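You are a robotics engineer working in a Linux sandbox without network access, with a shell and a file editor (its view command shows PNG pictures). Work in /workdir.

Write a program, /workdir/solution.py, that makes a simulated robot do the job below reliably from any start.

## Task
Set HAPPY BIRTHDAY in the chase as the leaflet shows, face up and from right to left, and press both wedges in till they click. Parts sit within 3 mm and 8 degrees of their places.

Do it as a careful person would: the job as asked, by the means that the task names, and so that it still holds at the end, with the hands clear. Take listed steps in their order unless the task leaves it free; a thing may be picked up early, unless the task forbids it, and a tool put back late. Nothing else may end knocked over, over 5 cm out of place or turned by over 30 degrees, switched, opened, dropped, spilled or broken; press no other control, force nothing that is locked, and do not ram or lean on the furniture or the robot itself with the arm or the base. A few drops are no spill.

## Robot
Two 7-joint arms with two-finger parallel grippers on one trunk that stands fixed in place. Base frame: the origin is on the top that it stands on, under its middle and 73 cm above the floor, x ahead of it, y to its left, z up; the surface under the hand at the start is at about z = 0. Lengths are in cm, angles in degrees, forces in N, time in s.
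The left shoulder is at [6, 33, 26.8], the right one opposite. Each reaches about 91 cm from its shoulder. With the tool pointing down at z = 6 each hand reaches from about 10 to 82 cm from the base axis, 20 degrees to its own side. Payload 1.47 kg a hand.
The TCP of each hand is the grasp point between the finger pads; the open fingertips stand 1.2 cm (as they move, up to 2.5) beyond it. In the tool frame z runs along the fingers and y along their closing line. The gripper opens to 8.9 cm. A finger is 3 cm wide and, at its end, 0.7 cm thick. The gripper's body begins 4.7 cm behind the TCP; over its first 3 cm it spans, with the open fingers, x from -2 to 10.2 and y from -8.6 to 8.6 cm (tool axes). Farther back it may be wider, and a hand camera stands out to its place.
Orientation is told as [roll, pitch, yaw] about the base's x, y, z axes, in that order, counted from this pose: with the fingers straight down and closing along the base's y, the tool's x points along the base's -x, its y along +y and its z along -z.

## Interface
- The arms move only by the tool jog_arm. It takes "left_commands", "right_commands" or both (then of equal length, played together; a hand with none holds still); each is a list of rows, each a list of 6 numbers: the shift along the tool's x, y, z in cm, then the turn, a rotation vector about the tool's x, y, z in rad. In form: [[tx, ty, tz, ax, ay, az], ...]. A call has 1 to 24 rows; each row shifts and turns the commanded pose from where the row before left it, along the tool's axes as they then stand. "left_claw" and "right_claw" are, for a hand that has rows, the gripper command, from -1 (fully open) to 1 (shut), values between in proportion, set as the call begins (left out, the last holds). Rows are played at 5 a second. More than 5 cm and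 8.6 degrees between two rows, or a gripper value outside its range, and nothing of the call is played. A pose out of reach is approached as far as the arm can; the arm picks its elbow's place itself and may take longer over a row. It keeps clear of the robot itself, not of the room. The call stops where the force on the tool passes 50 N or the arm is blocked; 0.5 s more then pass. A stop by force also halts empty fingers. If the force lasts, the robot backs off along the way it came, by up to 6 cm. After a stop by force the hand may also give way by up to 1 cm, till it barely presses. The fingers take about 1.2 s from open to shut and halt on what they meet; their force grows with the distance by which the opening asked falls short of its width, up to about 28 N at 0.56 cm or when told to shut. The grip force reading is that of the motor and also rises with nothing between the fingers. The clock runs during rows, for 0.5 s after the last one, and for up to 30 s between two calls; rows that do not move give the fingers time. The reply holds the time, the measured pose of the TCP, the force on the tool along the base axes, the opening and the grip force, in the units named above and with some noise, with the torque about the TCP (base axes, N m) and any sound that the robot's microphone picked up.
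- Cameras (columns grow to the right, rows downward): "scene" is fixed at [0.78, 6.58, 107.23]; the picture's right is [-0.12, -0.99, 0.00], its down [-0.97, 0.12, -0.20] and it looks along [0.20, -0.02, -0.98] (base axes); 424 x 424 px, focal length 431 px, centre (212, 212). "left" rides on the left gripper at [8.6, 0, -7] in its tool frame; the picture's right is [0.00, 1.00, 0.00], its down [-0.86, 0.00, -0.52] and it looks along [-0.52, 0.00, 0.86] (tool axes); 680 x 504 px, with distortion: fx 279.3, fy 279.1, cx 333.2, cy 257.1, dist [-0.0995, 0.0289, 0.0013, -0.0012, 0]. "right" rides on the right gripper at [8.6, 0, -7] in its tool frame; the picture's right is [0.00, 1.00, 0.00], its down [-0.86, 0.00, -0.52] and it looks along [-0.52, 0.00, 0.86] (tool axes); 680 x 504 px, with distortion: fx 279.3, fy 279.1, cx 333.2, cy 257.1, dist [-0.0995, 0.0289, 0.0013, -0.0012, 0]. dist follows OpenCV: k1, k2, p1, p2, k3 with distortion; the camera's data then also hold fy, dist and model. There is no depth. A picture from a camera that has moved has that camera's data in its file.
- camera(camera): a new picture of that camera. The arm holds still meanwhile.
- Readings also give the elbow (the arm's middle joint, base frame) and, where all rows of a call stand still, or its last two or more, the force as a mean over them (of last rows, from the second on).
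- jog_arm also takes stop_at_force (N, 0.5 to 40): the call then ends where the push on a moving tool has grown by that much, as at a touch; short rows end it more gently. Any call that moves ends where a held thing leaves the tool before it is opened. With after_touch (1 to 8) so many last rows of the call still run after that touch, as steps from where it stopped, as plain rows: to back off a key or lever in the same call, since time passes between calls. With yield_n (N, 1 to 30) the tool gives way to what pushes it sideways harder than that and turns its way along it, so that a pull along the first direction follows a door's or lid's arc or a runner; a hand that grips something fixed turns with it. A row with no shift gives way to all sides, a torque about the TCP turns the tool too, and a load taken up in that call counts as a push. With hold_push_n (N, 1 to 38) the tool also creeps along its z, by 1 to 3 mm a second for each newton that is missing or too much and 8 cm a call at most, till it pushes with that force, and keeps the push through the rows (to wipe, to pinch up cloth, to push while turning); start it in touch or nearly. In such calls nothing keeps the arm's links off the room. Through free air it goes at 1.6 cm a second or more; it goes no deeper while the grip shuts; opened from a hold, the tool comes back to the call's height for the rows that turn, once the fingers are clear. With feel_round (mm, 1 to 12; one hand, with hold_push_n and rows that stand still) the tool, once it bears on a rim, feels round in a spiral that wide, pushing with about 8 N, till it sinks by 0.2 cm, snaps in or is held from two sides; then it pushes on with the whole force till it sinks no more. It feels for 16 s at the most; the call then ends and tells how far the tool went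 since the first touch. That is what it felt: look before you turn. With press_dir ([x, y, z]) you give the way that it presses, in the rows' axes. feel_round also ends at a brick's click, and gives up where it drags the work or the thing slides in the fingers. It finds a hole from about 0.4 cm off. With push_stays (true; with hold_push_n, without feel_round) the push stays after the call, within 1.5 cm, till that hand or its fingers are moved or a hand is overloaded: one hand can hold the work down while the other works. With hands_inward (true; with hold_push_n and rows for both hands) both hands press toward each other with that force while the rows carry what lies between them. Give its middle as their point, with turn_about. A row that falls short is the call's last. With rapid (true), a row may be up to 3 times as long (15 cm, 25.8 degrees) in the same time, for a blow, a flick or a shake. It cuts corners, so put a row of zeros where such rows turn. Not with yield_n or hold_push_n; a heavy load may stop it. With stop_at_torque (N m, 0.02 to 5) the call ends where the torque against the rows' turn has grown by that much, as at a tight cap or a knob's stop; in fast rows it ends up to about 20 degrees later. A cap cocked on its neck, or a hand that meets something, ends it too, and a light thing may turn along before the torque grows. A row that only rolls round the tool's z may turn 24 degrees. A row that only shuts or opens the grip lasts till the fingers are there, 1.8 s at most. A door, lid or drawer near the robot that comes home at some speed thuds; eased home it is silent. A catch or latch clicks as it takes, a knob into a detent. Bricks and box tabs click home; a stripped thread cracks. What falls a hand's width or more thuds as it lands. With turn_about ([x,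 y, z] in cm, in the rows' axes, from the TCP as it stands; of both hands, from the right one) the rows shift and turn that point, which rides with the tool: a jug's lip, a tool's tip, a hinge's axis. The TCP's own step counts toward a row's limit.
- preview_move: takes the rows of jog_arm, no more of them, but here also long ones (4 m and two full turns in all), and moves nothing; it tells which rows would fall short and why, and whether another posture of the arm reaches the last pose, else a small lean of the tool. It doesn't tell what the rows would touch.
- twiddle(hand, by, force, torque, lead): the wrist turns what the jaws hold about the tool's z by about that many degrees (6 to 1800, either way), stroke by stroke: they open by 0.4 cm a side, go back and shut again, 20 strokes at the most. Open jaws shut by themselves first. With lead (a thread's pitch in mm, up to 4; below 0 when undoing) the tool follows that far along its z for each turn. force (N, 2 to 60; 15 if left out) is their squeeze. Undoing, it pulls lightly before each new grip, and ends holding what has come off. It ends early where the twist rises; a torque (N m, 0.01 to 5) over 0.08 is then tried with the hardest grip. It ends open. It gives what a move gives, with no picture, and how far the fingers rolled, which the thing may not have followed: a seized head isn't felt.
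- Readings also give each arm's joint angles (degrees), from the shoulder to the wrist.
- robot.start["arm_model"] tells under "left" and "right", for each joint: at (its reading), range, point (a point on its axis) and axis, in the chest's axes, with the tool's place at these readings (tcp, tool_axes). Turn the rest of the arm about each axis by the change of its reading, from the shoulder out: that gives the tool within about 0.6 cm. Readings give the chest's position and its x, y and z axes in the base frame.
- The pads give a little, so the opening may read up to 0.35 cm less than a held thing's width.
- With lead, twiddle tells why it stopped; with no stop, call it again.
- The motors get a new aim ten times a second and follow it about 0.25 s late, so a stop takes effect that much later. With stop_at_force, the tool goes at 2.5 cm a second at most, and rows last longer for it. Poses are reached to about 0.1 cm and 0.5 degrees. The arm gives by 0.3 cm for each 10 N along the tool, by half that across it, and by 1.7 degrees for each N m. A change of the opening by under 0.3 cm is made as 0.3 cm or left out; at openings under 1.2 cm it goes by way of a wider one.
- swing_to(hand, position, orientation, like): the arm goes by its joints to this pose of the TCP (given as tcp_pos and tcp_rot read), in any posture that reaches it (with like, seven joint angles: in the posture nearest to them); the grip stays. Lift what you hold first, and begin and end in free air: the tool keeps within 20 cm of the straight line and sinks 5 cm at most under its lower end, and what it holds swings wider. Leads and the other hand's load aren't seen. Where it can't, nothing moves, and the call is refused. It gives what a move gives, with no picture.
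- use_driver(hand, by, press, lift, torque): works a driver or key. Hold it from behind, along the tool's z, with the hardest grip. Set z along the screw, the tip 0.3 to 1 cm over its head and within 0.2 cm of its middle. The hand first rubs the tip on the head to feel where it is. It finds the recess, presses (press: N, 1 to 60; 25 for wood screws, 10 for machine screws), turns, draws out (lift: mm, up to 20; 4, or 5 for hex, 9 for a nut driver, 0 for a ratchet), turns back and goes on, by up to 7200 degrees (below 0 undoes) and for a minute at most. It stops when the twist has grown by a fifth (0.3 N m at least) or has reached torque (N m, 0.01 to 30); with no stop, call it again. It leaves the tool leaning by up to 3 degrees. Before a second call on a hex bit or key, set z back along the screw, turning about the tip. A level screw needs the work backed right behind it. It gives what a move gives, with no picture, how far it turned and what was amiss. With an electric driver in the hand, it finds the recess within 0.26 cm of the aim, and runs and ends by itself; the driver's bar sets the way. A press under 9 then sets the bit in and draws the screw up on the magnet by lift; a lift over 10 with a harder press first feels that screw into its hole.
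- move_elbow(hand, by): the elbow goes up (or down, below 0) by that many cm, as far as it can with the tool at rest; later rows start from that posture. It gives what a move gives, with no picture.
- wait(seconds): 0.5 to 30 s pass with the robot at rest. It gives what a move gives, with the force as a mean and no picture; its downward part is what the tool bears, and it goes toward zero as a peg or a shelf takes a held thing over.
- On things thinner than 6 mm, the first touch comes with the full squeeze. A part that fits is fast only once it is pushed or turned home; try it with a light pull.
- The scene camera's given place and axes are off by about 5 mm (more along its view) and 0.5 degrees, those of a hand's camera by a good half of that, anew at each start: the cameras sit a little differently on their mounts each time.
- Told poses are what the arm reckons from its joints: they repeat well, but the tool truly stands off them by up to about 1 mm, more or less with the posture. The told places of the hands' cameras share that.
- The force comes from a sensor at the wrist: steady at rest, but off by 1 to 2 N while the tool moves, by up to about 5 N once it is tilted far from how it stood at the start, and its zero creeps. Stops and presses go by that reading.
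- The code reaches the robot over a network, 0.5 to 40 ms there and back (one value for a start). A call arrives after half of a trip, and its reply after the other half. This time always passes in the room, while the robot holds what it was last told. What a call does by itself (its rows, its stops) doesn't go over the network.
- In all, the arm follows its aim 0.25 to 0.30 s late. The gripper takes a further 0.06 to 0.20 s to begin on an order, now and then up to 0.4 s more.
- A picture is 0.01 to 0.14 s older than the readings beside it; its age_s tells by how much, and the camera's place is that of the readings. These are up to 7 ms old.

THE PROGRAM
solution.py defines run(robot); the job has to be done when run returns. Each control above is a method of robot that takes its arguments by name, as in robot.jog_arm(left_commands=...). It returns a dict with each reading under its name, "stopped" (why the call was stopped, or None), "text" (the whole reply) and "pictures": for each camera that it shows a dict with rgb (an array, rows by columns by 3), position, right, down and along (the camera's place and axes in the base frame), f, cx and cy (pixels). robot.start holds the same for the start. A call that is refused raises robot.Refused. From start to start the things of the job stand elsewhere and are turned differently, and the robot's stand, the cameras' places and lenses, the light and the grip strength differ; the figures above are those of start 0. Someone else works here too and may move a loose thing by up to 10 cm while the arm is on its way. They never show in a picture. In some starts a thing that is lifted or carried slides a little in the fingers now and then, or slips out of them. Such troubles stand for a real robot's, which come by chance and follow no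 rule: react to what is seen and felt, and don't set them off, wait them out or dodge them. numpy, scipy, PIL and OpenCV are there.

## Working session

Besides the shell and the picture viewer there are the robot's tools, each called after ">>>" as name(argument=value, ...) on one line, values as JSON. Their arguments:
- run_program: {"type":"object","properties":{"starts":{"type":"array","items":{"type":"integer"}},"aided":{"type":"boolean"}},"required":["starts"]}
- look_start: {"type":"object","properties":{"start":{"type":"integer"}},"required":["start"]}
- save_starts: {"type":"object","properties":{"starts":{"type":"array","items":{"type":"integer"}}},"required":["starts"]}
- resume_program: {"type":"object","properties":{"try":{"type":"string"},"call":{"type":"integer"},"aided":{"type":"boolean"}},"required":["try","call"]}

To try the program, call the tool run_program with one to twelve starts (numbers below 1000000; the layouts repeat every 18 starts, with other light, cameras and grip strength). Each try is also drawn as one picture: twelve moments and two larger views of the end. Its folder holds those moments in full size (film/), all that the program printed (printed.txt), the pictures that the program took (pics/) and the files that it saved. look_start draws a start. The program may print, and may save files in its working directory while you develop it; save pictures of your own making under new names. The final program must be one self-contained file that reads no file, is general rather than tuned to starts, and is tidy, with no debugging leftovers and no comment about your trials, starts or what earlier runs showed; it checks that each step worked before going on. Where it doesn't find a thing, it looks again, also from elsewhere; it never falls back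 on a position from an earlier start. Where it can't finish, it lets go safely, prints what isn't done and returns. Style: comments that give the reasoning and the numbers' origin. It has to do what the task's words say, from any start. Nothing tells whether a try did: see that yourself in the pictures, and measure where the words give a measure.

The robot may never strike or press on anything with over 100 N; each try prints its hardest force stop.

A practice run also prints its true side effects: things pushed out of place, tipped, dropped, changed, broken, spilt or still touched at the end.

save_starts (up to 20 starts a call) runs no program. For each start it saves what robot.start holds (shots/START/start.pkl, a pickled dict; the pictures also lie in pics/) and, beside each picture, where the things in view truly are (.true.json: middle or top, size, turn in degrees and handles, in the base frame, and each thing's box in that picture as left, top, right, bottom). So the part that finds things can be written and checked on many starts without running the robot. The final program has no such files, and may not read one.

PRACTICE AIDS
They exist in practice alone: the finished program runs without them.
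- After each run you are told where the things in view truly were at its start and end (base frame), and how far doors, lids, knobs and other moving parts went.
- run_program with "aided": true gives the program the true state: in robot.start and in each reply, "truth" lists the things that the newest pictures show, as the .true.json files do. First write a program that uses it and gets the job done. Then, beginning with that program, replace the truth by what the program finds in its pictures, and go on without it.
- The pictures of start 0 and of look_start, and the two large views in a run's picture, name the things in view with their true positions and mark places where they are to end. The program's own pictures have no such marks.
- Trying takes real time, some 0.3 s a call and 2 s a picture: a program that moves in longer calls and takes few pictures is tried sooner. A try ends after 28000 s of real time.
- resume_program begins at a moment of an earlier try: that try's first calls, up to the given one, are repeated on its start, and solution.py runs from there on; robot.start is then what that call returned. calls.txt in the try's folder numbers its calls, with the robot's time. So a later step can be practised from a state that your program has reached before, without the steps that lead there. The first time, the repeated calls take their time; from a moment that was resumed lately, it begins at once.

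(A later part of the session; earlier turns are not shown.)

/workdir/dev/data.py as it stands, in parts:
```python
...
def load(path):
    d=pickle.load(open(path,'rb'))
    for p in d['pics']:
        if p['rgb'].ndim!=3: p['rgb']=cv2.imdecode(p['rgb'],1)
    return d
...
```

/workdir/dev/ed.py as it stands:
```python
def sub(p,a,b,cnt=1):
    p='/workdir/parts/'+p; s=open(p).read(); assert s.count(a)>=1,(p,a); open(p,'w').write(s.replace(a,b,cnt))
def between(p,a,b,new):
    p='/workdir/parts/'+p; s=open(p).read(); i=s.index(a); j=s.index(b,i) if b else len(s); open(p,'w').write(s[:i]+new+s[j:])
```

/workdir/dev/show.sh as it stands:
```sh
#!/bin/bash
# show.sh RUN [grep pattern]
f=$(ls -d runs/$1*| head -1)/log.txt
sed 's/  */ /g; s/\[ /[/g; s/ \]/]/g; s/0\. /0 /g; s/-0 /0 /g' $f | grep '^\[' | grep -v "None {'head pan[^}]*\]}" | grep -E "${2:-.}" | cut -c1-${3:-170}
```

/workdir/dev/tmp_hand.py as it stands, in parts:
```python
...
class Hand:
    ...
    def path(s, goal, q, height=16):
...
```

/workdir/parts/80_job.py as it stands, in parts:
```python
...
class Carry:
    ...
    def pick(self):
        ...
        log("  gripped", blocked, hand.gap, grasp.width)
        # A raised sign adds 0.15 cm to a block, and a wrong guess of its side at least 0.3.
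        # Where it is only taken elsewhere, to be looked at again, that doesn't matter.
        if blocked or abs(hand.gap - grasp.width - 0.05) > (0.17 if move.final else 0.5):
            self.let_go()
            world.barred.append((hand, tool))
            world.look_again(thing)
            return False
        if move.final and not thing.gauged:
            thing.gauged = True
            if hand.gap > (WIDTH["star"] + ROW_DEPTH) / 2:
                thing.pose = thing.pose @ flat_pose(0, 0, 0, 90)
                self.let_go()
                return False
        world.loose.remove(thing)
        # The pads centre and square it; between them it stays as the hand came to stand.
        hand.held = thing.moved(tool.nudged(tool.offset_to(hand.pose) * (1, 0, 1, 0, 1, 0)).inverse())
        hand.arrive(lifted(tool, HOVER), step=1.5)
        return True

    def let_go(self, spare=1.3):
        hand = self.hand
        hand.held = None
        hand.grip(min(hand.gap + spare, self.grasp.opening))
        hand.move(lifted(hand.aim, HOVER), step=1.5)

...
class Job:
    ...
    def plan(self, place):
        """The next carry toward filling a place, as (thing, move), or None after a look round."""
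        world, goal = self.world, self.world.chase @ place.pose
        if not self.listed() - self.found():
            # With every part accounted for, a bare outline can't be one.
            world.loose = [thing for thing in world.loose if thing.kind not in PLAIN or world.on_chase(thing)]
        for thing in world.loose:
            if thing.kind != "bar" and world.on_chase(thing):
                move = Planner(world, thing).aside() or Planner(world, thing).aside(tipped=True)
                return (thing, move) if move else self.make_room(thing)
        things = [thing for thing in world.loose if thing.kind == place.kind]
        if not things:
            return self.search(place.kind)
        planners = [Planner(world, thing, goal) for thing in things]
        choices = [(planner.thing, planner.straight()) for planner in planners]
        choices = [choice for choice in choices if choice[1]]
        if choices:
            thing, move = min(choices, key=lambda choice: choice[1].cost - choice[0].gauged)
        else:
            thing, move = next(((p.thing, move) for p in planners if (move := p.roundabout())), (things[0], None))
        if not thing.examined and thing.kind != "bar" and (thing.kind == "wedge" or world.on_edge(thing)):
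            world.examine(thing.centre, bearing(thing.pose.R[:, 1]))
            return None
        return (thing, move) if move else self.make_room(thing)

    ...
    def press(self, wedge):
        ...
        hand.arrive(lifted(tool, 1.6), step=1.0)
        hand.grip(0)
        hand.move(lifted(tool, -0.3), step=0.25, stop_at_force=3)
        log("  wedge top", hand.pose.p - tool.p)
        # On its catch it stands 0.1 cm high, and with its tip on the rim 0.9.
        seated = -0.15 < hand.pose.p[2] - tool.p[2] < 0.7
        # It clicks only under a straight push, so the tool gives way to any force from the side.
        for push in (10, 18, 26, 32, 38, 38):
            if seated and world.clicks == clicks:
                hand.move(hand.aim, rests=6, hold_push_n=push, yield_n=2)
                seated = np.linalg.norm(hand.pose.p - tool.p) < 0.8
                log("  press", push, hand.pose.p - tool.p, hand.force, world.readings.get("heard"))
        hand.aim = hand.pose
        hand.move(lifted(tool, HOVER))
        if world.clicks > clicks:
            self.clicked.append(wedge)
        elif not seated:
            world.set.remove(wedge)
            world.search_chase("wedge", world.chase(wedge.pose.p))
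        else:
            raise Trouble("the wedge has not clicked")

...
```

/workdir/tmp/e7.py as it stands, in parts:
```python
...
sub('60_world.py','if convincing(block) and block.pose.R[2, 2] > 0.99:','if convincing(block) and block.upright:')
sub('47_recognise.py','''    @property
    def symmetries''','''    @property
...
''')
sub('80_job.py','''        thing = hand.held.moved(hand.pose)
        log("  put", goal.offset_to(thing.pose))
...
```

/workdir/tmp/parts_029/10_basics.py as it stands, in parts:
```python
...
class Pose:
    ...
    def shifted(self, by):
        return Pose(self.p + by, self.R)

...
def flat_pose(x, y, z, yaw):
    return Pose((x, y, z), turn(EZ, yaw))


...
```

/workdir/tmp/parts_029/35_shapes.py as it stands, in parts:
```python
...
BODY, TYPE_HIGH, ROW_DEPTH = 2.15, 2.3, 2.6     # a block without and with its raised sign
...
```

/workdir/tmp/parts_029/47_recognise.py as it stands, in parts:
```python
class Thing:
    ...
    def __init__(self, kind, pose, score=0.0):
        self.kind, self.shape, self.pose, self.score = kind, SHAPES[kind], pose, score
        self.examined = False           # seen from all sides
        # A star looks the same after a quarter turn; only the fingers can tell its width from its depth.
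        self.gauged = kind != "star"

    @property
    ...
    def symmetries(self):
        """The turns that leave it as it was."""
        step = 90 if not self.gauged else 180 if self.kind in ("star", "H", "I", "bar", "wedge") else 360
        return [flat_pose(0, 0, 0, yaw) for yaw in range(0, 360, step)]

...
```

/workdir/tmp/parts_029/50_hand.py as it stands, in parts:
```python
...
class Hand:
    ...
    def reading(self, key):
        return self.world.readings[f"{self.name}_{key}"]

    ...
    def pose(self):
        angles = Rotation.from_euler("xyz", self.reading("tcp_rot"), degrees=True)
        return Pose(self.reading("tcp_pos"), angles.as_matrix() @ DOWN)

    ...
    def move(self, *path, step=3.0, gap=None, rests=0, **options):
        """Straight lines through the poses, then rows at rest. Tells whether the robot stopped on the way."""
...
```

```bash
cd /workdir && dev/show.sh 029_start36 "! |TROUBLE|DROPPED|wedge top|press|looking|make room|no look" 220 | head -50; ls shots | head -30; python3 - <<'E'
import json,glob
f=sorted(glob.glob('/workdir/shots/4/pics/*scene*.true.json')+glob.glob('/workdir/shots/4/*scene*.true.json'))
print(f)
d=json.load(open(f[0]))
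d=d if isinstance(d,list) else d.get('things',d)
for t in d:
    if 'star' in str(t.get('name','')): print(t)
E
```

```text
[130 p30 197s] ! other posture [5. 0 0 141. 0 39. -105.] [34. 0 -29. 141. 0 39. -106.]
[176 p36 260s] ! refused swing_to [11. 20 9.] [40 32. 50 112. -32. 51. 46.]
[178 p36 262s] ! refused swing_to [11. 20 9.] [40 32. 50 112. -32. 51. 46.]
[180 p36 263s] ! refused swing_to [11. 20 9.] [40 32. 50 112. -32. 51. 46.]
[181 p36 263s] TROUBLE the right arm has no way there
[183 p36 265s] ! refused swing_to [11. 20 9.] [40 32. 50 112. -32. 51. -134.]
[185 p36 267s] ! refused swing_to [11. 20 9.] [40 32. 50 112. -32. 51. -134.]
[187 p36 268s] ! refused swing_to [11. 20 9.] [40 32. 50 112. -32. 51. -134.]
[189 p36 269s] ! refused swing_to [11. 20 9.] [40 32. 50 112. -32. 51. -134.]
[190 p36 269s] TROUBLE the right arm has no way there
[194 p36 275s] ! refused swing_to [9. 11. 9.] [43. -53. 50 173. 47. 58. 84.]
[196 p36 277s] ! refused swing_to [9. 11. 9.] [43. -53. 50 173. 47. 58. 84.]
[198 p36 278s] ! refused swing_to [9. 11. 9.] [43. -53. 50 173. 47. 58. 84.]
[255 p43 358s] ! jog_arm stopped in row 4 (right hand): the held thing left the tool; the commanded pose is now the measured one {}
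[255 p43 359s] TROUBLE the B slipped out of the fingers
[255 p43 359s] DROPPED [32.92 32.78 6.97] [-32.56 -5.3 4.97]
[445 p68 633s] ! refused swing_to [10 19. 8.] [39. 32. 50 113. -32. 50 137.]
[446 p68 633s] TROUBLE the right arm has no way there
[529 p82 771s] wedge top [0.02 0.02 0.07]
[530 p82 773s] press 10 [0.05 -0.02 0.05] [0.2 1.7 9.4] None
[531 p82 775s] press 18 [0.08 -0.02 0.04] [-1. 1.5 18.2] None
[532 p82 775s] ! jog_arm None {'heard': 'snap'}
[532 p82 777s] press 26 [0.02 0.03 -0.07] [0 2.3 25.1] snap
[575 p91 846s] wedge top [-0.02 0 0.08]
[576 p91 848s] press 10 [0.02 -0.03 0.06] [-0.4 1.4 10.7] None
[577 p91 848s] ! jog_arm None {'heard': 'snap'}
[577 p91 850s] press 18 [-0.01 0.01 -0.06] [-1.2 1.9 18.2] snap
0
1
10
11
12
13
14
15
16
17
2
3
4
5
6
7
8
9
['/workdir/shots/4/pics/000_scene.true.json']
{'name': 'star block', 'centre': [40.5, -16.4, 2.1], 'size': [2.6, 2.6, 2.3], 'yaw': 17.0, 'tilt': 0, 'foot_top_z': [0.9, 3.2], 'box': [278, 187, 289, 200]}
{'name': 'star block', 'centre': [25.0, 32.4, 2.1], 'size': [2.6, 2.6, 2.3], 'yaw': -93.0, 'tilt': 0, 'foot_top_z': [0.9, 3.2], 'box': [71, 179, 86, 194]}
```

```bash
cd /workdir; dev/show.sh 029_start60 | tail -32 | cut -c1-150; sed -n '795,810p' runs/029_start60/calls.txt | cut -c1-220
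```

```text
[786 p146 1292s] chase 0.7 [0 -0.02 -0.03 -0.03 -0.03 -0.05]
[786 p146 1292s] sits wedge [1.67 0.31]
[790 p147 1298s] chase 0.81 [0.1 0.01 0 -0.01 -0.01 0.15]
[796 p147 1307s] wedge top [0.02 -0.01 0.12]
[797 p147 1309s] press 10 [0.05 -0.13 0.1] [0.2 2.1 10.] None
[798 p147 1311s] press 18 [0.05 -0.26 0.06] [0.2 1.9 17.9] None
[799 p147 1311s] ! jog_arm stopped in row 2 (left hand): the force on the tool passed its limit at 50 N (the readings are from after the stop); the co
[799 p147 1312s] press 26 [0.04 -0.3 0.16] [-0.1 1.4 3.8] None
[800 p147 1314s] press 32 [0.05 -0.64 0.02] [-1. 3.2 31.3] None
[801 p147 1316s] press 38 [0.05 -0.63 0.01] [1.1 3. 38.5] None
[802 p147 1317s] press 38 [0.04 -0.49 -0.02] [0.9 1.8 38.2] None
[803 p147 1317s] ! jog_arm None {'heard': 'snap'}
[805 p148 1320s] chase 0.82 [-0.02 -0.02 -0.01 0 0 -0.05]
[805 p148 1320s] sits bar [1.74 0.03]
[805 p148 1320s] sits star [1.68 -0.03]
[805 p148 1320s] sits H [1.6 -0.]
[805 p148 1320s] sits A [1.6 -0.01]
[805 p148 1320s] sits P [1.51 0.03]
[805 p148 1320s] sits P [1.53 -0.01]
[805 p148 1320s] sits Y [1.62 -0.04]
[805 p148 1320s] sits star [1.63 0.02]
[805 p148 1320s] sits B [1.58 -0.03]
[805 p148 1320s] sits I [1.53 -0.06]
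[805 p148 1320s] sits R [1.59 0.02]
[805 p148 1320s] sits T [1.51 0.02]
[805 p148 1320s] sits H [1.54 -0.04]
[805 p148 1320s] sits D [1.51 -0.06]
[805 p148 1320s] sits A [1.59 -0.03]
[805 p148 1320s] sits Y [1.53 -0.03]
[805 p148 1320s] sits wedge [1.8 -0.04]
[805 p148 1320s] sits wedge [1.7 -0.02]
[808 p150 1324s] end
795 1304.6 s jog_arm
796 1306.8 s jog_arm
797 1308.7 s jog_arm
798 1310.7 s jog_arm
799 1311.6 s jog_arm
800 1313.5 s jog_arm
801 1315.5 s jog_arm
802 1317.4 s jog_arm
803 1318.3 s jog_arm
804 1320.4 s swing_to
805 1320.4 s camera
806 1324.4 s swing_to
807 1324.4 s camera
808 1324.4 s camera
```

```bash
cd /workdir && cat dev/pv.py; python3 dev/pv.py 029_start60 145n 146n 147n 2>&1 | tail -2
```

```text
"""pv.py RUN i j ... : crops about the fingertips with overlays of what was believed"""
import sys; sys.path.insert(0,'/workdir/dev')
from sheet import *
G=lib(); globals().update(G)
V=runviews(sys.argv[1],G); ims=[]
for a in sys.argv[2:]:
    v=V[int(a.rstrip('fn'))]
    th=[] if 'n' in a else ([Thing('chase',v.chase)] if v.chase else [])+([v.held.moved(v.tool)] if v.held else [])+[t.moved(v.chase) for t in v.set]+v.loose
    c=v.camera((0,0,10)) if 'f' in a else v.tool((0,0,6))
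    ims.append(crop(v,th,c,half=250 if 'f' in a else 125,zoom=1 if 'f' in a else 2,text=a))
sheet(ims,3 if len(ims)>4 else 2)
```

View /workdir/tmp/a.png

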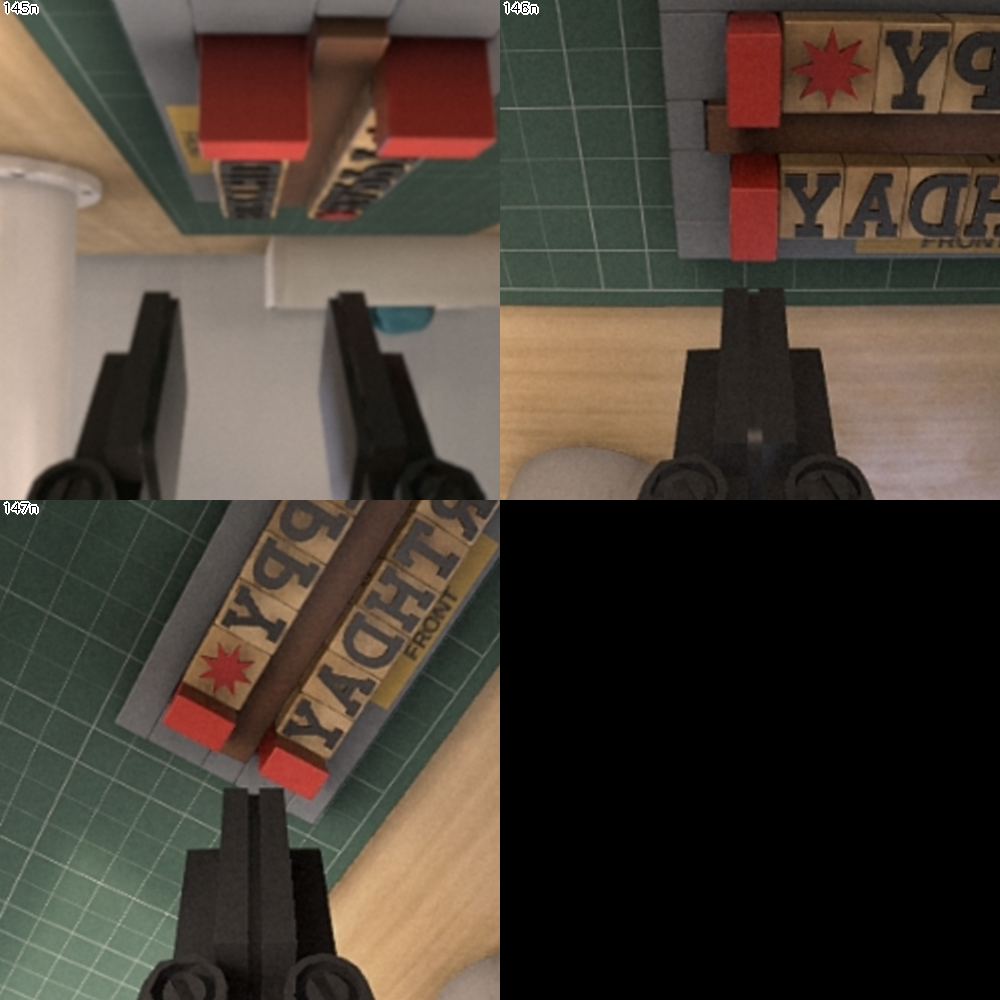

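```bash
cd /workdir && for r in runs/02[5-9]_*; do echo "$r: $(grep -E '\] +press |wedge top' $r/log.txt | sed -E 's/.*wedge top.*/|/; s/.*press ([0-9]+) \[ *([-0-9.]+) +([-0-9.]+) +([-0-9.]+) *\].*(None|snap).*/\1:\2,\3,\4\5/; s/None//' | tr '\n' ' ' | sed 's/0\././g')"; done | cut -c6-330
```

```text
025_start19: | 10:.11,-.12,.08 18:.05,-.06,-.07snap | 10:.05,.04,.11 18:.05,.05,.1 26:.04,.01,-.02snap 
025_start22: 
025_start23: | 10:-.01,.07,.1 18:.,.1,.07 26:-.04,.03,-.05snap 
025_start24: 
025_start25: | 10:.06,-.,.07 18:.03,-.,-.03snap | 10:-.01,-.1,.12 18:.,-.12,.07 26:-.01,-.02,-.04snap 
025_start26: 
026_start21: | 10:.09,-.06,.09 18:.04,.02,-.03snap | 10:.07,-.06,.1 18:.09,-.09,.09 26:.1,-.07,.08 32:.02,.01,-.04snap 
026_start27: | 10:.06,-.15,.08 18:.05,-.05,-.03snap | 10:.06,-.,.05 18:.07,-.,.04 26:.01,-.02,-.06snap 
026_start28: | 10:.04,-.05,.09 18:.07,-.1,.07 26:.04,-.,-.05snap | 10:.04,.05,.14 18:.04,.03,.13 26:.09,.06,.11 32:.04,.01,.01snap 
026_start29: | 10:-.,.06,.2 18:-.05,.08,.18 26:-.06,.02,.09snap | 10:.07,.05,.18 18:.02,.02,.09snap 
026_start30: | 10:.08,-.07,.15 18:.04,-.07,.04snap | 10:.02,.04,.07 18:.01,.01,-.02snap 
026_start32: | 10:.05,-.11,.11 18:.06,-.11,.1 26:.05,-.13,-.03snap | 10:.,.11,.06 18:-.02,.15,.06 26:-.05,.05,-.05snap 
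027_start31: | 10:.05,.04,.13 18:.02,.04,.03snap | 10:.03,-.02,.12 18:-.02,.01,.02snap 
027_start33: | 10:.07,-.07,.1 18:.01,-.02,-.01snap | 10:.06,-.08,.1 18:.07,-.05,.08 26:-.,.02,-.02snap 
027_start34: | 10:.07,.12,.07 18:.02,.12,-.05snap | 10:.02,-.13,.07 18:-.01,-.13,.06 26:-.03,-.05,-.06snap 
027_start35: | 10:.02,.09,.1 18:.05,.2,.05 26:-.02,.04,-.05snap | 10:.01,.08,.09 18:.02,.06,.07 26:-.04,-.07,-.03snap 
027_start40: 
027_start42: 
028_start0: | 10:.05,-.11,.08 18:.05,-.14,.07 26:.03,-.03,-.06snap | 10:.06,.1,.1 18:.07,.16,.08 26:.03,.03,-.02snap 
028_start10: | 10:.05,.04,.05 18:-.01,-.02,-.06snap | 10:.01,.02,-1.21 18:-.04,-.22,-1.32 26:-.03,-.26,-1.34 32:-.02,-.3,-1.33 38:-.03,-.33,-1.34 38:-.01,-.6,-1.56 | 10:.16,.37,-1.03 18:.16,.9,-1.14 26:.17,.97,-1.15 32:.17,.95,-1.16 38:.17,.97,-1.16 38:.17,.97,-1.16 | 10:.29,.49,-.93 18:.43,.66,-1.17 26:.44,.67,-1.18 32:.44
028_start12: | 10:-.02,-.05,.1 18:-.03,.04,-.01snap 
028_start3: | 10:.05,-.08,.12 18:.08,-.11,.11 26:.1,-.14,.1 32:.04,-.06,-.02snap | 10:.02,-.1,.13 18:.07,-.12,.12 26:-.02,-.04,.01snap 
029_start36: | 10:.05,-.02,.05 18:.08,-.02,.04 26:.02,.03,-.07snap | 10:.02,-.03,.06 18:-.01,.01,-.06snap 
029_start58: | 10:.11,-.01,.19 18:.19,-.05,.17 26:.21,-.07,.16 32:.18,.15,.07snap | 10:.03,.07,.12 18:.03,.06,.11 26:-.05,.,.snap 
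029_start60: | 10:.07,-.1,.1 18:.08,-.11,.08 26:.06,.01,-.03snap | 10:.05,-.13,.1 18:.05,-.26,.06 26:.04,-.3,.16 32:.05,-.64,.02 38:.05,-.63,.01 38:.04,-.49,-.02 
```

```bash
cd /workdir && python3 - <<'E'
import sys; sys.path.insert(0,'dev')
from ed import *
between('80_job.py','''        if move.final and not thing.gauged:''','''        world.loose.remove(thing)''','''        if move.final and thing.kind == "star":
            # It is wider than deep by about one step of the opening's reading. So in doubt it is
            # tried the other way too, and taken the way that reads less.
            other, thing.depth = thing.depth, hand.gap
            if hand.gap > max(ROW_DEPTH, other):
                thing.pose = thing.pose @ flat_pose(0, 0, 0, 90)
                self.let_go()
                return False
''')
sub('80_job.py','''choice[1].cost - choice[0].gauged)''','''choice[1].cost - choice[0].depth)''')
sub('47_recognise.py','''        self.gauged = kind != "star"
''','''        self.depth = 0.0
''')
sub('47_recognise.py','''        step = 90 if not self.gauged else 180 if self.kind in ("star", "H", "I", "bar", "wedge") else 360
''','''        step = 180 if self.kind in ("star", "H", "I", "bar", "wedge") else 360
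        step = 90 if self.kind == "star" and not self.depth else step
''')
sub('80_job.py','''            if seated and world.clicks == clicks:
                hand.move(hand.aim, rests=6''','''            if seated and world.clicks == clicks:
                # Its slot lets it lean by 0.5 cm at the head; it is brought back long before that.
                drift = (hand.pose.p - tool.p) * (1, 1, 0)
                if np.linalg.norm(drift) > 0.2:
                    hand.move(hand.aim.shifted(-drift))
                hand.move(hand.aim, rests=6''')
E
grep -n "gauged\|\.depth" parts/*.py dev/*.py; sed -n 3,12p parts/47_recognise.py; cat parts/40_room.py; cat parts/20_chain.py | sed -n 1,54p
```

```text
parts/47_recognise.py:10:        self.depth = 0.0
parts/47_recognise.py:29:        step = 90 if self.kind == "star" and not self.depth else step
parts/80_job.py:55:            other, thing.depth = thing.depth, hand.gap
parts/80_job.py:282:            thing, move = min(choices, key=lambda choice: choice[1].cost - choice[0].depth)
class Thing:
    """A part where it was last seen. kind is a key of SHAPES."""

    def __init__(self, kind, pose, score=0.0):
        self.kind, self.shape, self.pose, self.score = kind, SHAPES[kind], pose, score
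        self.examined = False           # seen from all sides
        # A star looks the same after a quarter turn; only the fingers can tell its width from its depth.
        self.depth = 0.0

    @property


# ---------------------------------------------------------------- the room

MAT_TOP = 0.9                           # measured by touch; the table is z = 0
MAT_HALF = np.array([15.0, 37.0])


def furniture(mat):
    """The mat and what stands round it, measured in pictures and with about 1 cm to spare."""
    leaflet = mat @ Pose((MAT_HALF[0] + 1.6, 0, 0), turn(EY, -51))
    return [Box.spanning(mat, (*-MAT_HALF, -5), (*MAT_HALF, MAT_TOP)),
            Box.spanning(leaflet, (0, -23, -25), (32, 23, 0)),
            Box.spanning(mat, (-5.7, -62, 0), (23, -MAT_HALF[1] - 2.0, 10)),    # the two bins
            Box.spanning(mat, (-4.4, MAT_HALF[1] + 3.2, 0), (21, 62, 10)),
            Box.spanning(mat, (-150, -150, 0), (150, -61, 200)),                # the wall on the right
            Box.spanning(mat, (27, -150, 0), (150, 150, 200))]                  # the window and its sill


# The mast of the scene camera between the arms, and the plate that it stands on.
MAST = [Box.spanning(Pose(), (-8, -4.8, 0), (4.8, 4.8, 110)),
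        Box.spanning(Pose(), (-8, -3, 10), (9.5, 3, 15))]


@functools.cache
def finger_points(gap):
    """Points on both fingers (tool frame, as balls of no size), closer together than any part is thin."""
    half, tip = gap / 2, fingertip(gap)
    plate = itertools.product(np.linspace(-1.55, 1.55, 5), (half, half + 0.72), tip - np.arange(4))
    rib = itertools.product((-1, 0, 1), (half + 1.35,), (tip - 0.85, tip - 2, tip - 3.2))
    points = np.pad([*plate, *rib], ((0, 0), (0, 1)))
    return np.r_[points, points * (1, -1, 1, 1)]


@functools.cache
def hand_balls(gap):
    """Balls (x, y, z, radius) round the linkage, the gripper's body, the camera and the wrist."""
    half, tip = gap / 2, fingertip(gap)
    side = np.array([(0, half + 0.9, tip - 4.4, 1.3), (0, half + 2.6, tip - 5.8, 1.3),
                     (0, min(half + 4, 7.4), tip - 7, 1.3), (0, 2.5, -6.8, 3.0), (0, 1.5, -11, 3.7)])
    middle = [(0, 0, -6.8, 3.0), (-3.9, 0, -9.8, 2.3), (9.3, 0, -8.1, 2.1), (6, 0, -10.5, 1.0),
              (0, 0, -16, 4.4), (0, 0, -20.5, 4.2), (0, 0, -25, 4.2)]
    return np.r_[side, side * (1, -1, 1, 1), middle]


def arm_balls(chain, q):
    """Balls round the upper arm and the forearm, for rows of joint angles."""
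    joints = chain.forward(q)[0]
    balls = [np.c_[joints[:, a] + share * (joints[:, b] - joints[:, a]), np.full(len(q), radius)]
             for a, b, share, radius in ((1, 3, 0.35, 9), (1, 3, 0.7, 8), (3, 4, 0, 10), (3, 4, 0.3, 9),
                                         (3, 4, 0.55, 7), (3, 4, 0.8, 7), (3, 4, 1, 7))]
    return np.stack(balls, 1)


def placed(pose, balls):
    return np.c_[pose(balls[:, :3]), balls[:, 3]]


def clearance(balls, boxes):
    """The least distance from the boxes and the table, for each row of balls."""
    least = balls[..., 2] - balls[..., 3]
    for box in boxes:
        least = np.minimum(least, box.distance(balls[..., :3]) - balls[..., 3])
    return least.min(-1)


def column(x, y, foot, radius, height):
    """Points round an upright column with a wider flange at its foot."""
    ring = np.array([turn(EZ, angle)[:, 0] for angle in range(0, 360, 30)])
    return np.r_[(x, y, 0) + foot * ring, (x, y, 1.5) + foot * ring, (x, y, height) + radius * ring]


# ---------------------------------------------------------------- the arm's joints

class Chain:
    """Forward and inverse kinematics from robot.start["arm_model"], for many poses at once."""

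    def __init__(self, model, chest):
        self.at = np.array(model["at"], float)
        self.limits = np.array(model["range"], float)
        self.points = chest(model["point"])
        self.axes = unit(np.array(model["axis"]) @ chest.R.T)
        self.tool = chest @ Pose(model["tcp"], np.array(model["tool_axes"]).T)
        self.shoulder = self.points[0]

    def forward(self, q):
        """Points on the seven axes, the axes, the TCP and the tool's axes for rows of angles."""
        n = len(q)
        R, t = np.tile(np.eye(3), (n, 1, 1)), np.zeros((n, 3))
        points, axes = np.empty((n, 7, 3)), np.empty((n, 7, 3))
        for i, (point, axis) in enumerate(zip(self.points, self.axes)):
            points[:, i], axes[:, i] = R @ point + t, R @ axis
            R = R @ spin((q[:, i] - self.at[i])[:, None] * axis)
            t = points[:, i] - R @ point
        return points, axes, R @ self.tool.p + t, R @ self.tool.R

    def inverse(self, poses, swivel=0.0, seed=None):
        """Angles that reach the poses with the third joint held at swivel (0: elbow on top).

        Also gives each solution's distance from the joints' limits in degrees, below 0 where
        the pose is out of reach.
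        """
        p, R = np.array([a.p for a in poses]), np.array([a.R for a in poses])
        if seed is None:
            # An elbow-up posture that faces the wrist, which lies 25 cm behind the TCP.
            q = np.tile([0.0, 10.0, 0.0, 120.0, 0.0, 50.0, 0.0], (len(p), 1))
            q[:, 0] = bearing(p - 25 * R[:, :, 2] - self.shoulder) * self.axes[0, 2] - swivel
            q[:, 2] = swivel
            _, axes, _, have = self.forward(q)
            q[:, 6] = (bearing(R[:, :, 1]) - bearing(have[:, :, 1])) * np.sign(axes[:, 6, 2])
        else:
            q = np.array(seed, float)
        free = [0, 1, 3, 4, 5, 6]
        for _ in range(25):
            points, axes, tcp, have = self.forward(q)
            # 20 cm for a radian weighs turns and shifts about alike.
            miss = np.c_[p - tcp, 20 * np.radians(rotvec(R @ have.transpose(0, 2, 1)))]
            J = np.concatenate([np.cross(axes, tcp[:, None] - points), 20 * axes], 2)[:, free]
            step = np.degrees(np.linalg.solve(J @ J.transpose(0, 2, 1) + np.eye(6),
                                              J @ miss[:, :, None])[:, :, 0])
            q[:, free] += step / np.maximum(1, abs(step).max(1, keepdims=True) / 20)
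        q = wrap(q)
        margin = np.minimum(q - self.limits[:, 0], self.limits[:, 1] - q).min(1)
        return q, np.where(np.linalg.norm(miss, axis=1) < 0.1, margin, -90.0)
```

```bash
cd /workdir && sed -i 's/choice\[1\].cost - choice\[0\].depth)/choice[1].cost - bool(choice[0].depth))/' parts/80_job.py && sed -n '39,60p;74,96p;205,260p' parts/47_recognise.py; sed -n '/^class Pose/,/^class Box/p' parts/10_basics.py
```

```text
FACES = {sign: cv2.GaussianBlur(drawn(sign).astype(np.float32), (0, 0), 6)[5::10, 5::10].copy() for sign in SIGNS}
FREE = np.array([0.5, 0.5, 0.5, 8.0, 8.0, 8.0])             # how far a first guess may be off,
RESTING = np.array([0.5, 0.5, 0.002, .03, .03, 8.0])        # and one of a part that lies flat
# The six ways that a box can lie, as the turn from its place in the chase.
RESTS = [np.eye(3), turn(EY, 90), turn(EY, -90), turn(EX, 90), turn(EX, -90), turn(EX, 180)]


def ground(mat, point):
    return MAT_TOP if (abs(mat.local(point)[:2]) < MAT_HALF + 0.3).all() else 0.0


def along_sight(view, point, rise):
    """The shift that raises a point by so much and keeps it at its place in the picture."""
    way = view.camera.p - point
    return way * rise / way[2]


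def facing(pose, view):
    """The sine of the angle at which the camera looks at a block's face."""
    return unit(pose.local(view.camera.p) - SIGN_AT * EZ)[2]


    return np.average(scores, weights=weights)


def settled(kind, pose, views, mat, others):
    """A guess fitted to the pictures, and set down on the mat or the table. Gives pose, support."""
    shape = SHAPES[kind]
    pose, support = fit(shape, pose, views, FREE, others, reach=4)
    corners = pose(shape.corners)
    middle, up = corners.mean(0), pose.R[:, abs(pose.R[2]).argmax()]
    tilt = swing(up * np.sign(up[2]), EZ)
    flat = np.linalg.norm(tilt) < 11        # on the mat's edge a block leans by 18 degrees or more
    if flat:
        pose = Pose(middle + spin(tilt) @ (pose.p - middle), spin(tilt) @ pose.R)
        corners = pose(shape.corners)
    lowest = corners[corners[:, 2].argmin()]
    rise = ground(mat, middle if flat else lowest) - lowest[2]
    if abs(rise) > 1.2:
        return pose, 0.5 * support
    pose = pose.shifted(along_sight(views[0], middle, rise))
    return fit(shape, pose, views, RESTING if flat else (0.3, 0.3, 0.02, 4, 4, 4), others, reach=2)


def judged(kind, guess, views, mat, others):
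# Against the mat's 0.15 in greenness, wood has -0.2, the bar -0.35 and a wedge -0.7.
RED = {"wedge": -0.36, "bar": -0.1}
END_FOR_END = Pose((0, 0, 3.4), turn(EX, 180))


def is_red(kind, pose, views):
    """From 0 to 1: whether a part has its colour. Half of it may be white with gloss."""
    shape, view = SHAPES[kind], views[0]
    middle = (shape.low + shape.high) / 2
    rgb, seen = view.sample(pose(middle + np.r_[0.3 * (shape.corners - middle), 0.7 * (shape.corners - middle)]))
    return min(1.0, 2 * np.mean(seen & (greenness(rgb) < RED[kind])))


def read_wedge(views, point, mat, others):
    rgb, seen = views[0].sample(point + plane_grid(*[np.arange(-1.5, 1.6, 0.25)] * 2))
    if np.mean(seen & (greenness(rgb) < RED["wedge"])) < 0.3:
        return Thing("wedge", Pose(point))
    wedge = find_outline(views, point, ["wedge"], mat, others)
    # The chamfers are all that tells its ends apart.
    ends = [settled("wedge", wedge.pose @ end, views, mat, others) for end in (Pose(), END_FOR_END)]
    pose, support = max(ends, key=lambda end: end[1])
    return Thing("wedge", pose, support * is_red("wedge", pose, views))


def fit_bar(pose, views, play, others, tilts=(0,)):
    """An edge is found only from a few pixels off, so the fit sets out from places all along the bar."""
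    starts = [pose.nudged(np.array([x, 0, 0, 0, tilt, 0])) for x in np.arange(-0.6, 0.61, 0.15) for tilt in tilts]
    return max((fit(SHAPES["bar"], start, views, play, others, 4, pose.R) for start in starts), key=lambda one: one[1])


def find_bar(views, near, slack, yaws, mat, others):
    """The bar is the one strip that is less green than both its sides, on the mat and on the table."""
    step, guesses = 0.15 if slack < 5 else 0.3, []
    template = patchwork((10.2, 1.9), step, (-99, 99, -99, 99, 1), (-9.2, 9.2, -0.9, 0.9, 0))
    for view in views:
        found = match([view], greenness, near.shifted(0.9 * EZ), {"bar": template}, step, slack, yaws)
        # The strip of table between the mat and the leaflet looks much the same.
        guesses += [one for one in found if all(box.distance(one[2].p) > 2.5 for box in furniture(mat)[1:])][:1]
    best = Thing("bar", near)
    for rank, (fitness, _, pose) in enumerate(sorted(guesses, key=lambda guess: -guess[0])[:4]):
        pose = pose.shifted(EZ * (ground(mat, pose.p) - pose.p[2]))
        seeing = sorted(views, key=lambda view: np.linalg.norm(view.camera.p - pose.p) + 99 * ~view.shows(pose.p))
        fits = [fit_bar(pose, seeing[:2], RESTING, others)]
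        if rank == 0 and fits[0][1] < 0.55:
            # If it has fallen, it may lie across a block or the chase. A freer fit always gains a little.
            for rise in (0.7, 1.4, 2.1):
                raised = pose.shifted(along_sight(seeing[0], pose.p, rise))
                raised, support = fit_bar(raised, seeing[:3], (0.5, 0.5, 0.5, 1, 3, 3), others, range(-12, 13, 4))
                fits.append((raised, support - 0.1))
        pose, support = max(fits, key=lambda one: one[1])
        score = np.sqrt(max(0, fitness * support)) * is_red("bar", pose, seeing)
        best = Thing("bar", pose, score) if score > best.score else best
    return best
class Pose:
    """A rigid placement: p is the origin, the columns of R are the axes."""

    def __init__(self, p=(0, 0, 0), R=np.eye(3)):
        self.p, self.R = np.array(p, float), np.array(R, float)

    def __matmul__(self, other):
        return Pose(self(other.p), self.R @ other.R)

    def __call__(self, points):
        return np.asarray(points, float) @ self.R.T + self.p

    def local(self, points):
        return (np.asarray(points, float) - self.p) @ self.R

    def inverse(self):
        return Pose(-self.p @ self.R, self.R.T)

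    def shifted(self, by):
        return Pose(self.p + by, self.R)

    def nudged(self, d):
        """Shifted by d[:3] (cm) and turned by d[3:] (degrees), both in its own axes."""
        return Pose(self(d[:3]), self.R @ spin(d[3:]))

    def offset_to(self, other):
        """The nudge that leads to the other pose."""
        return np.r_[self.local(other.p), rotvec(self.R.T @ other.R)]


def flat_pose(x, y, z, yaw):
    return Pose((x, y, z), turn(EZ, yaw))


def tool_axes(yaw, lean=0.0):
    """Fingers down, then leant about their closing line; a lean above 0 raises the camera."""
    return turn(EZ, yaw) @ turn(EY, lean) @ DOWN


def box_corners(low, high):
    return np.array(list(itertools.product(*zip(low, high))), float)


class Box:
```

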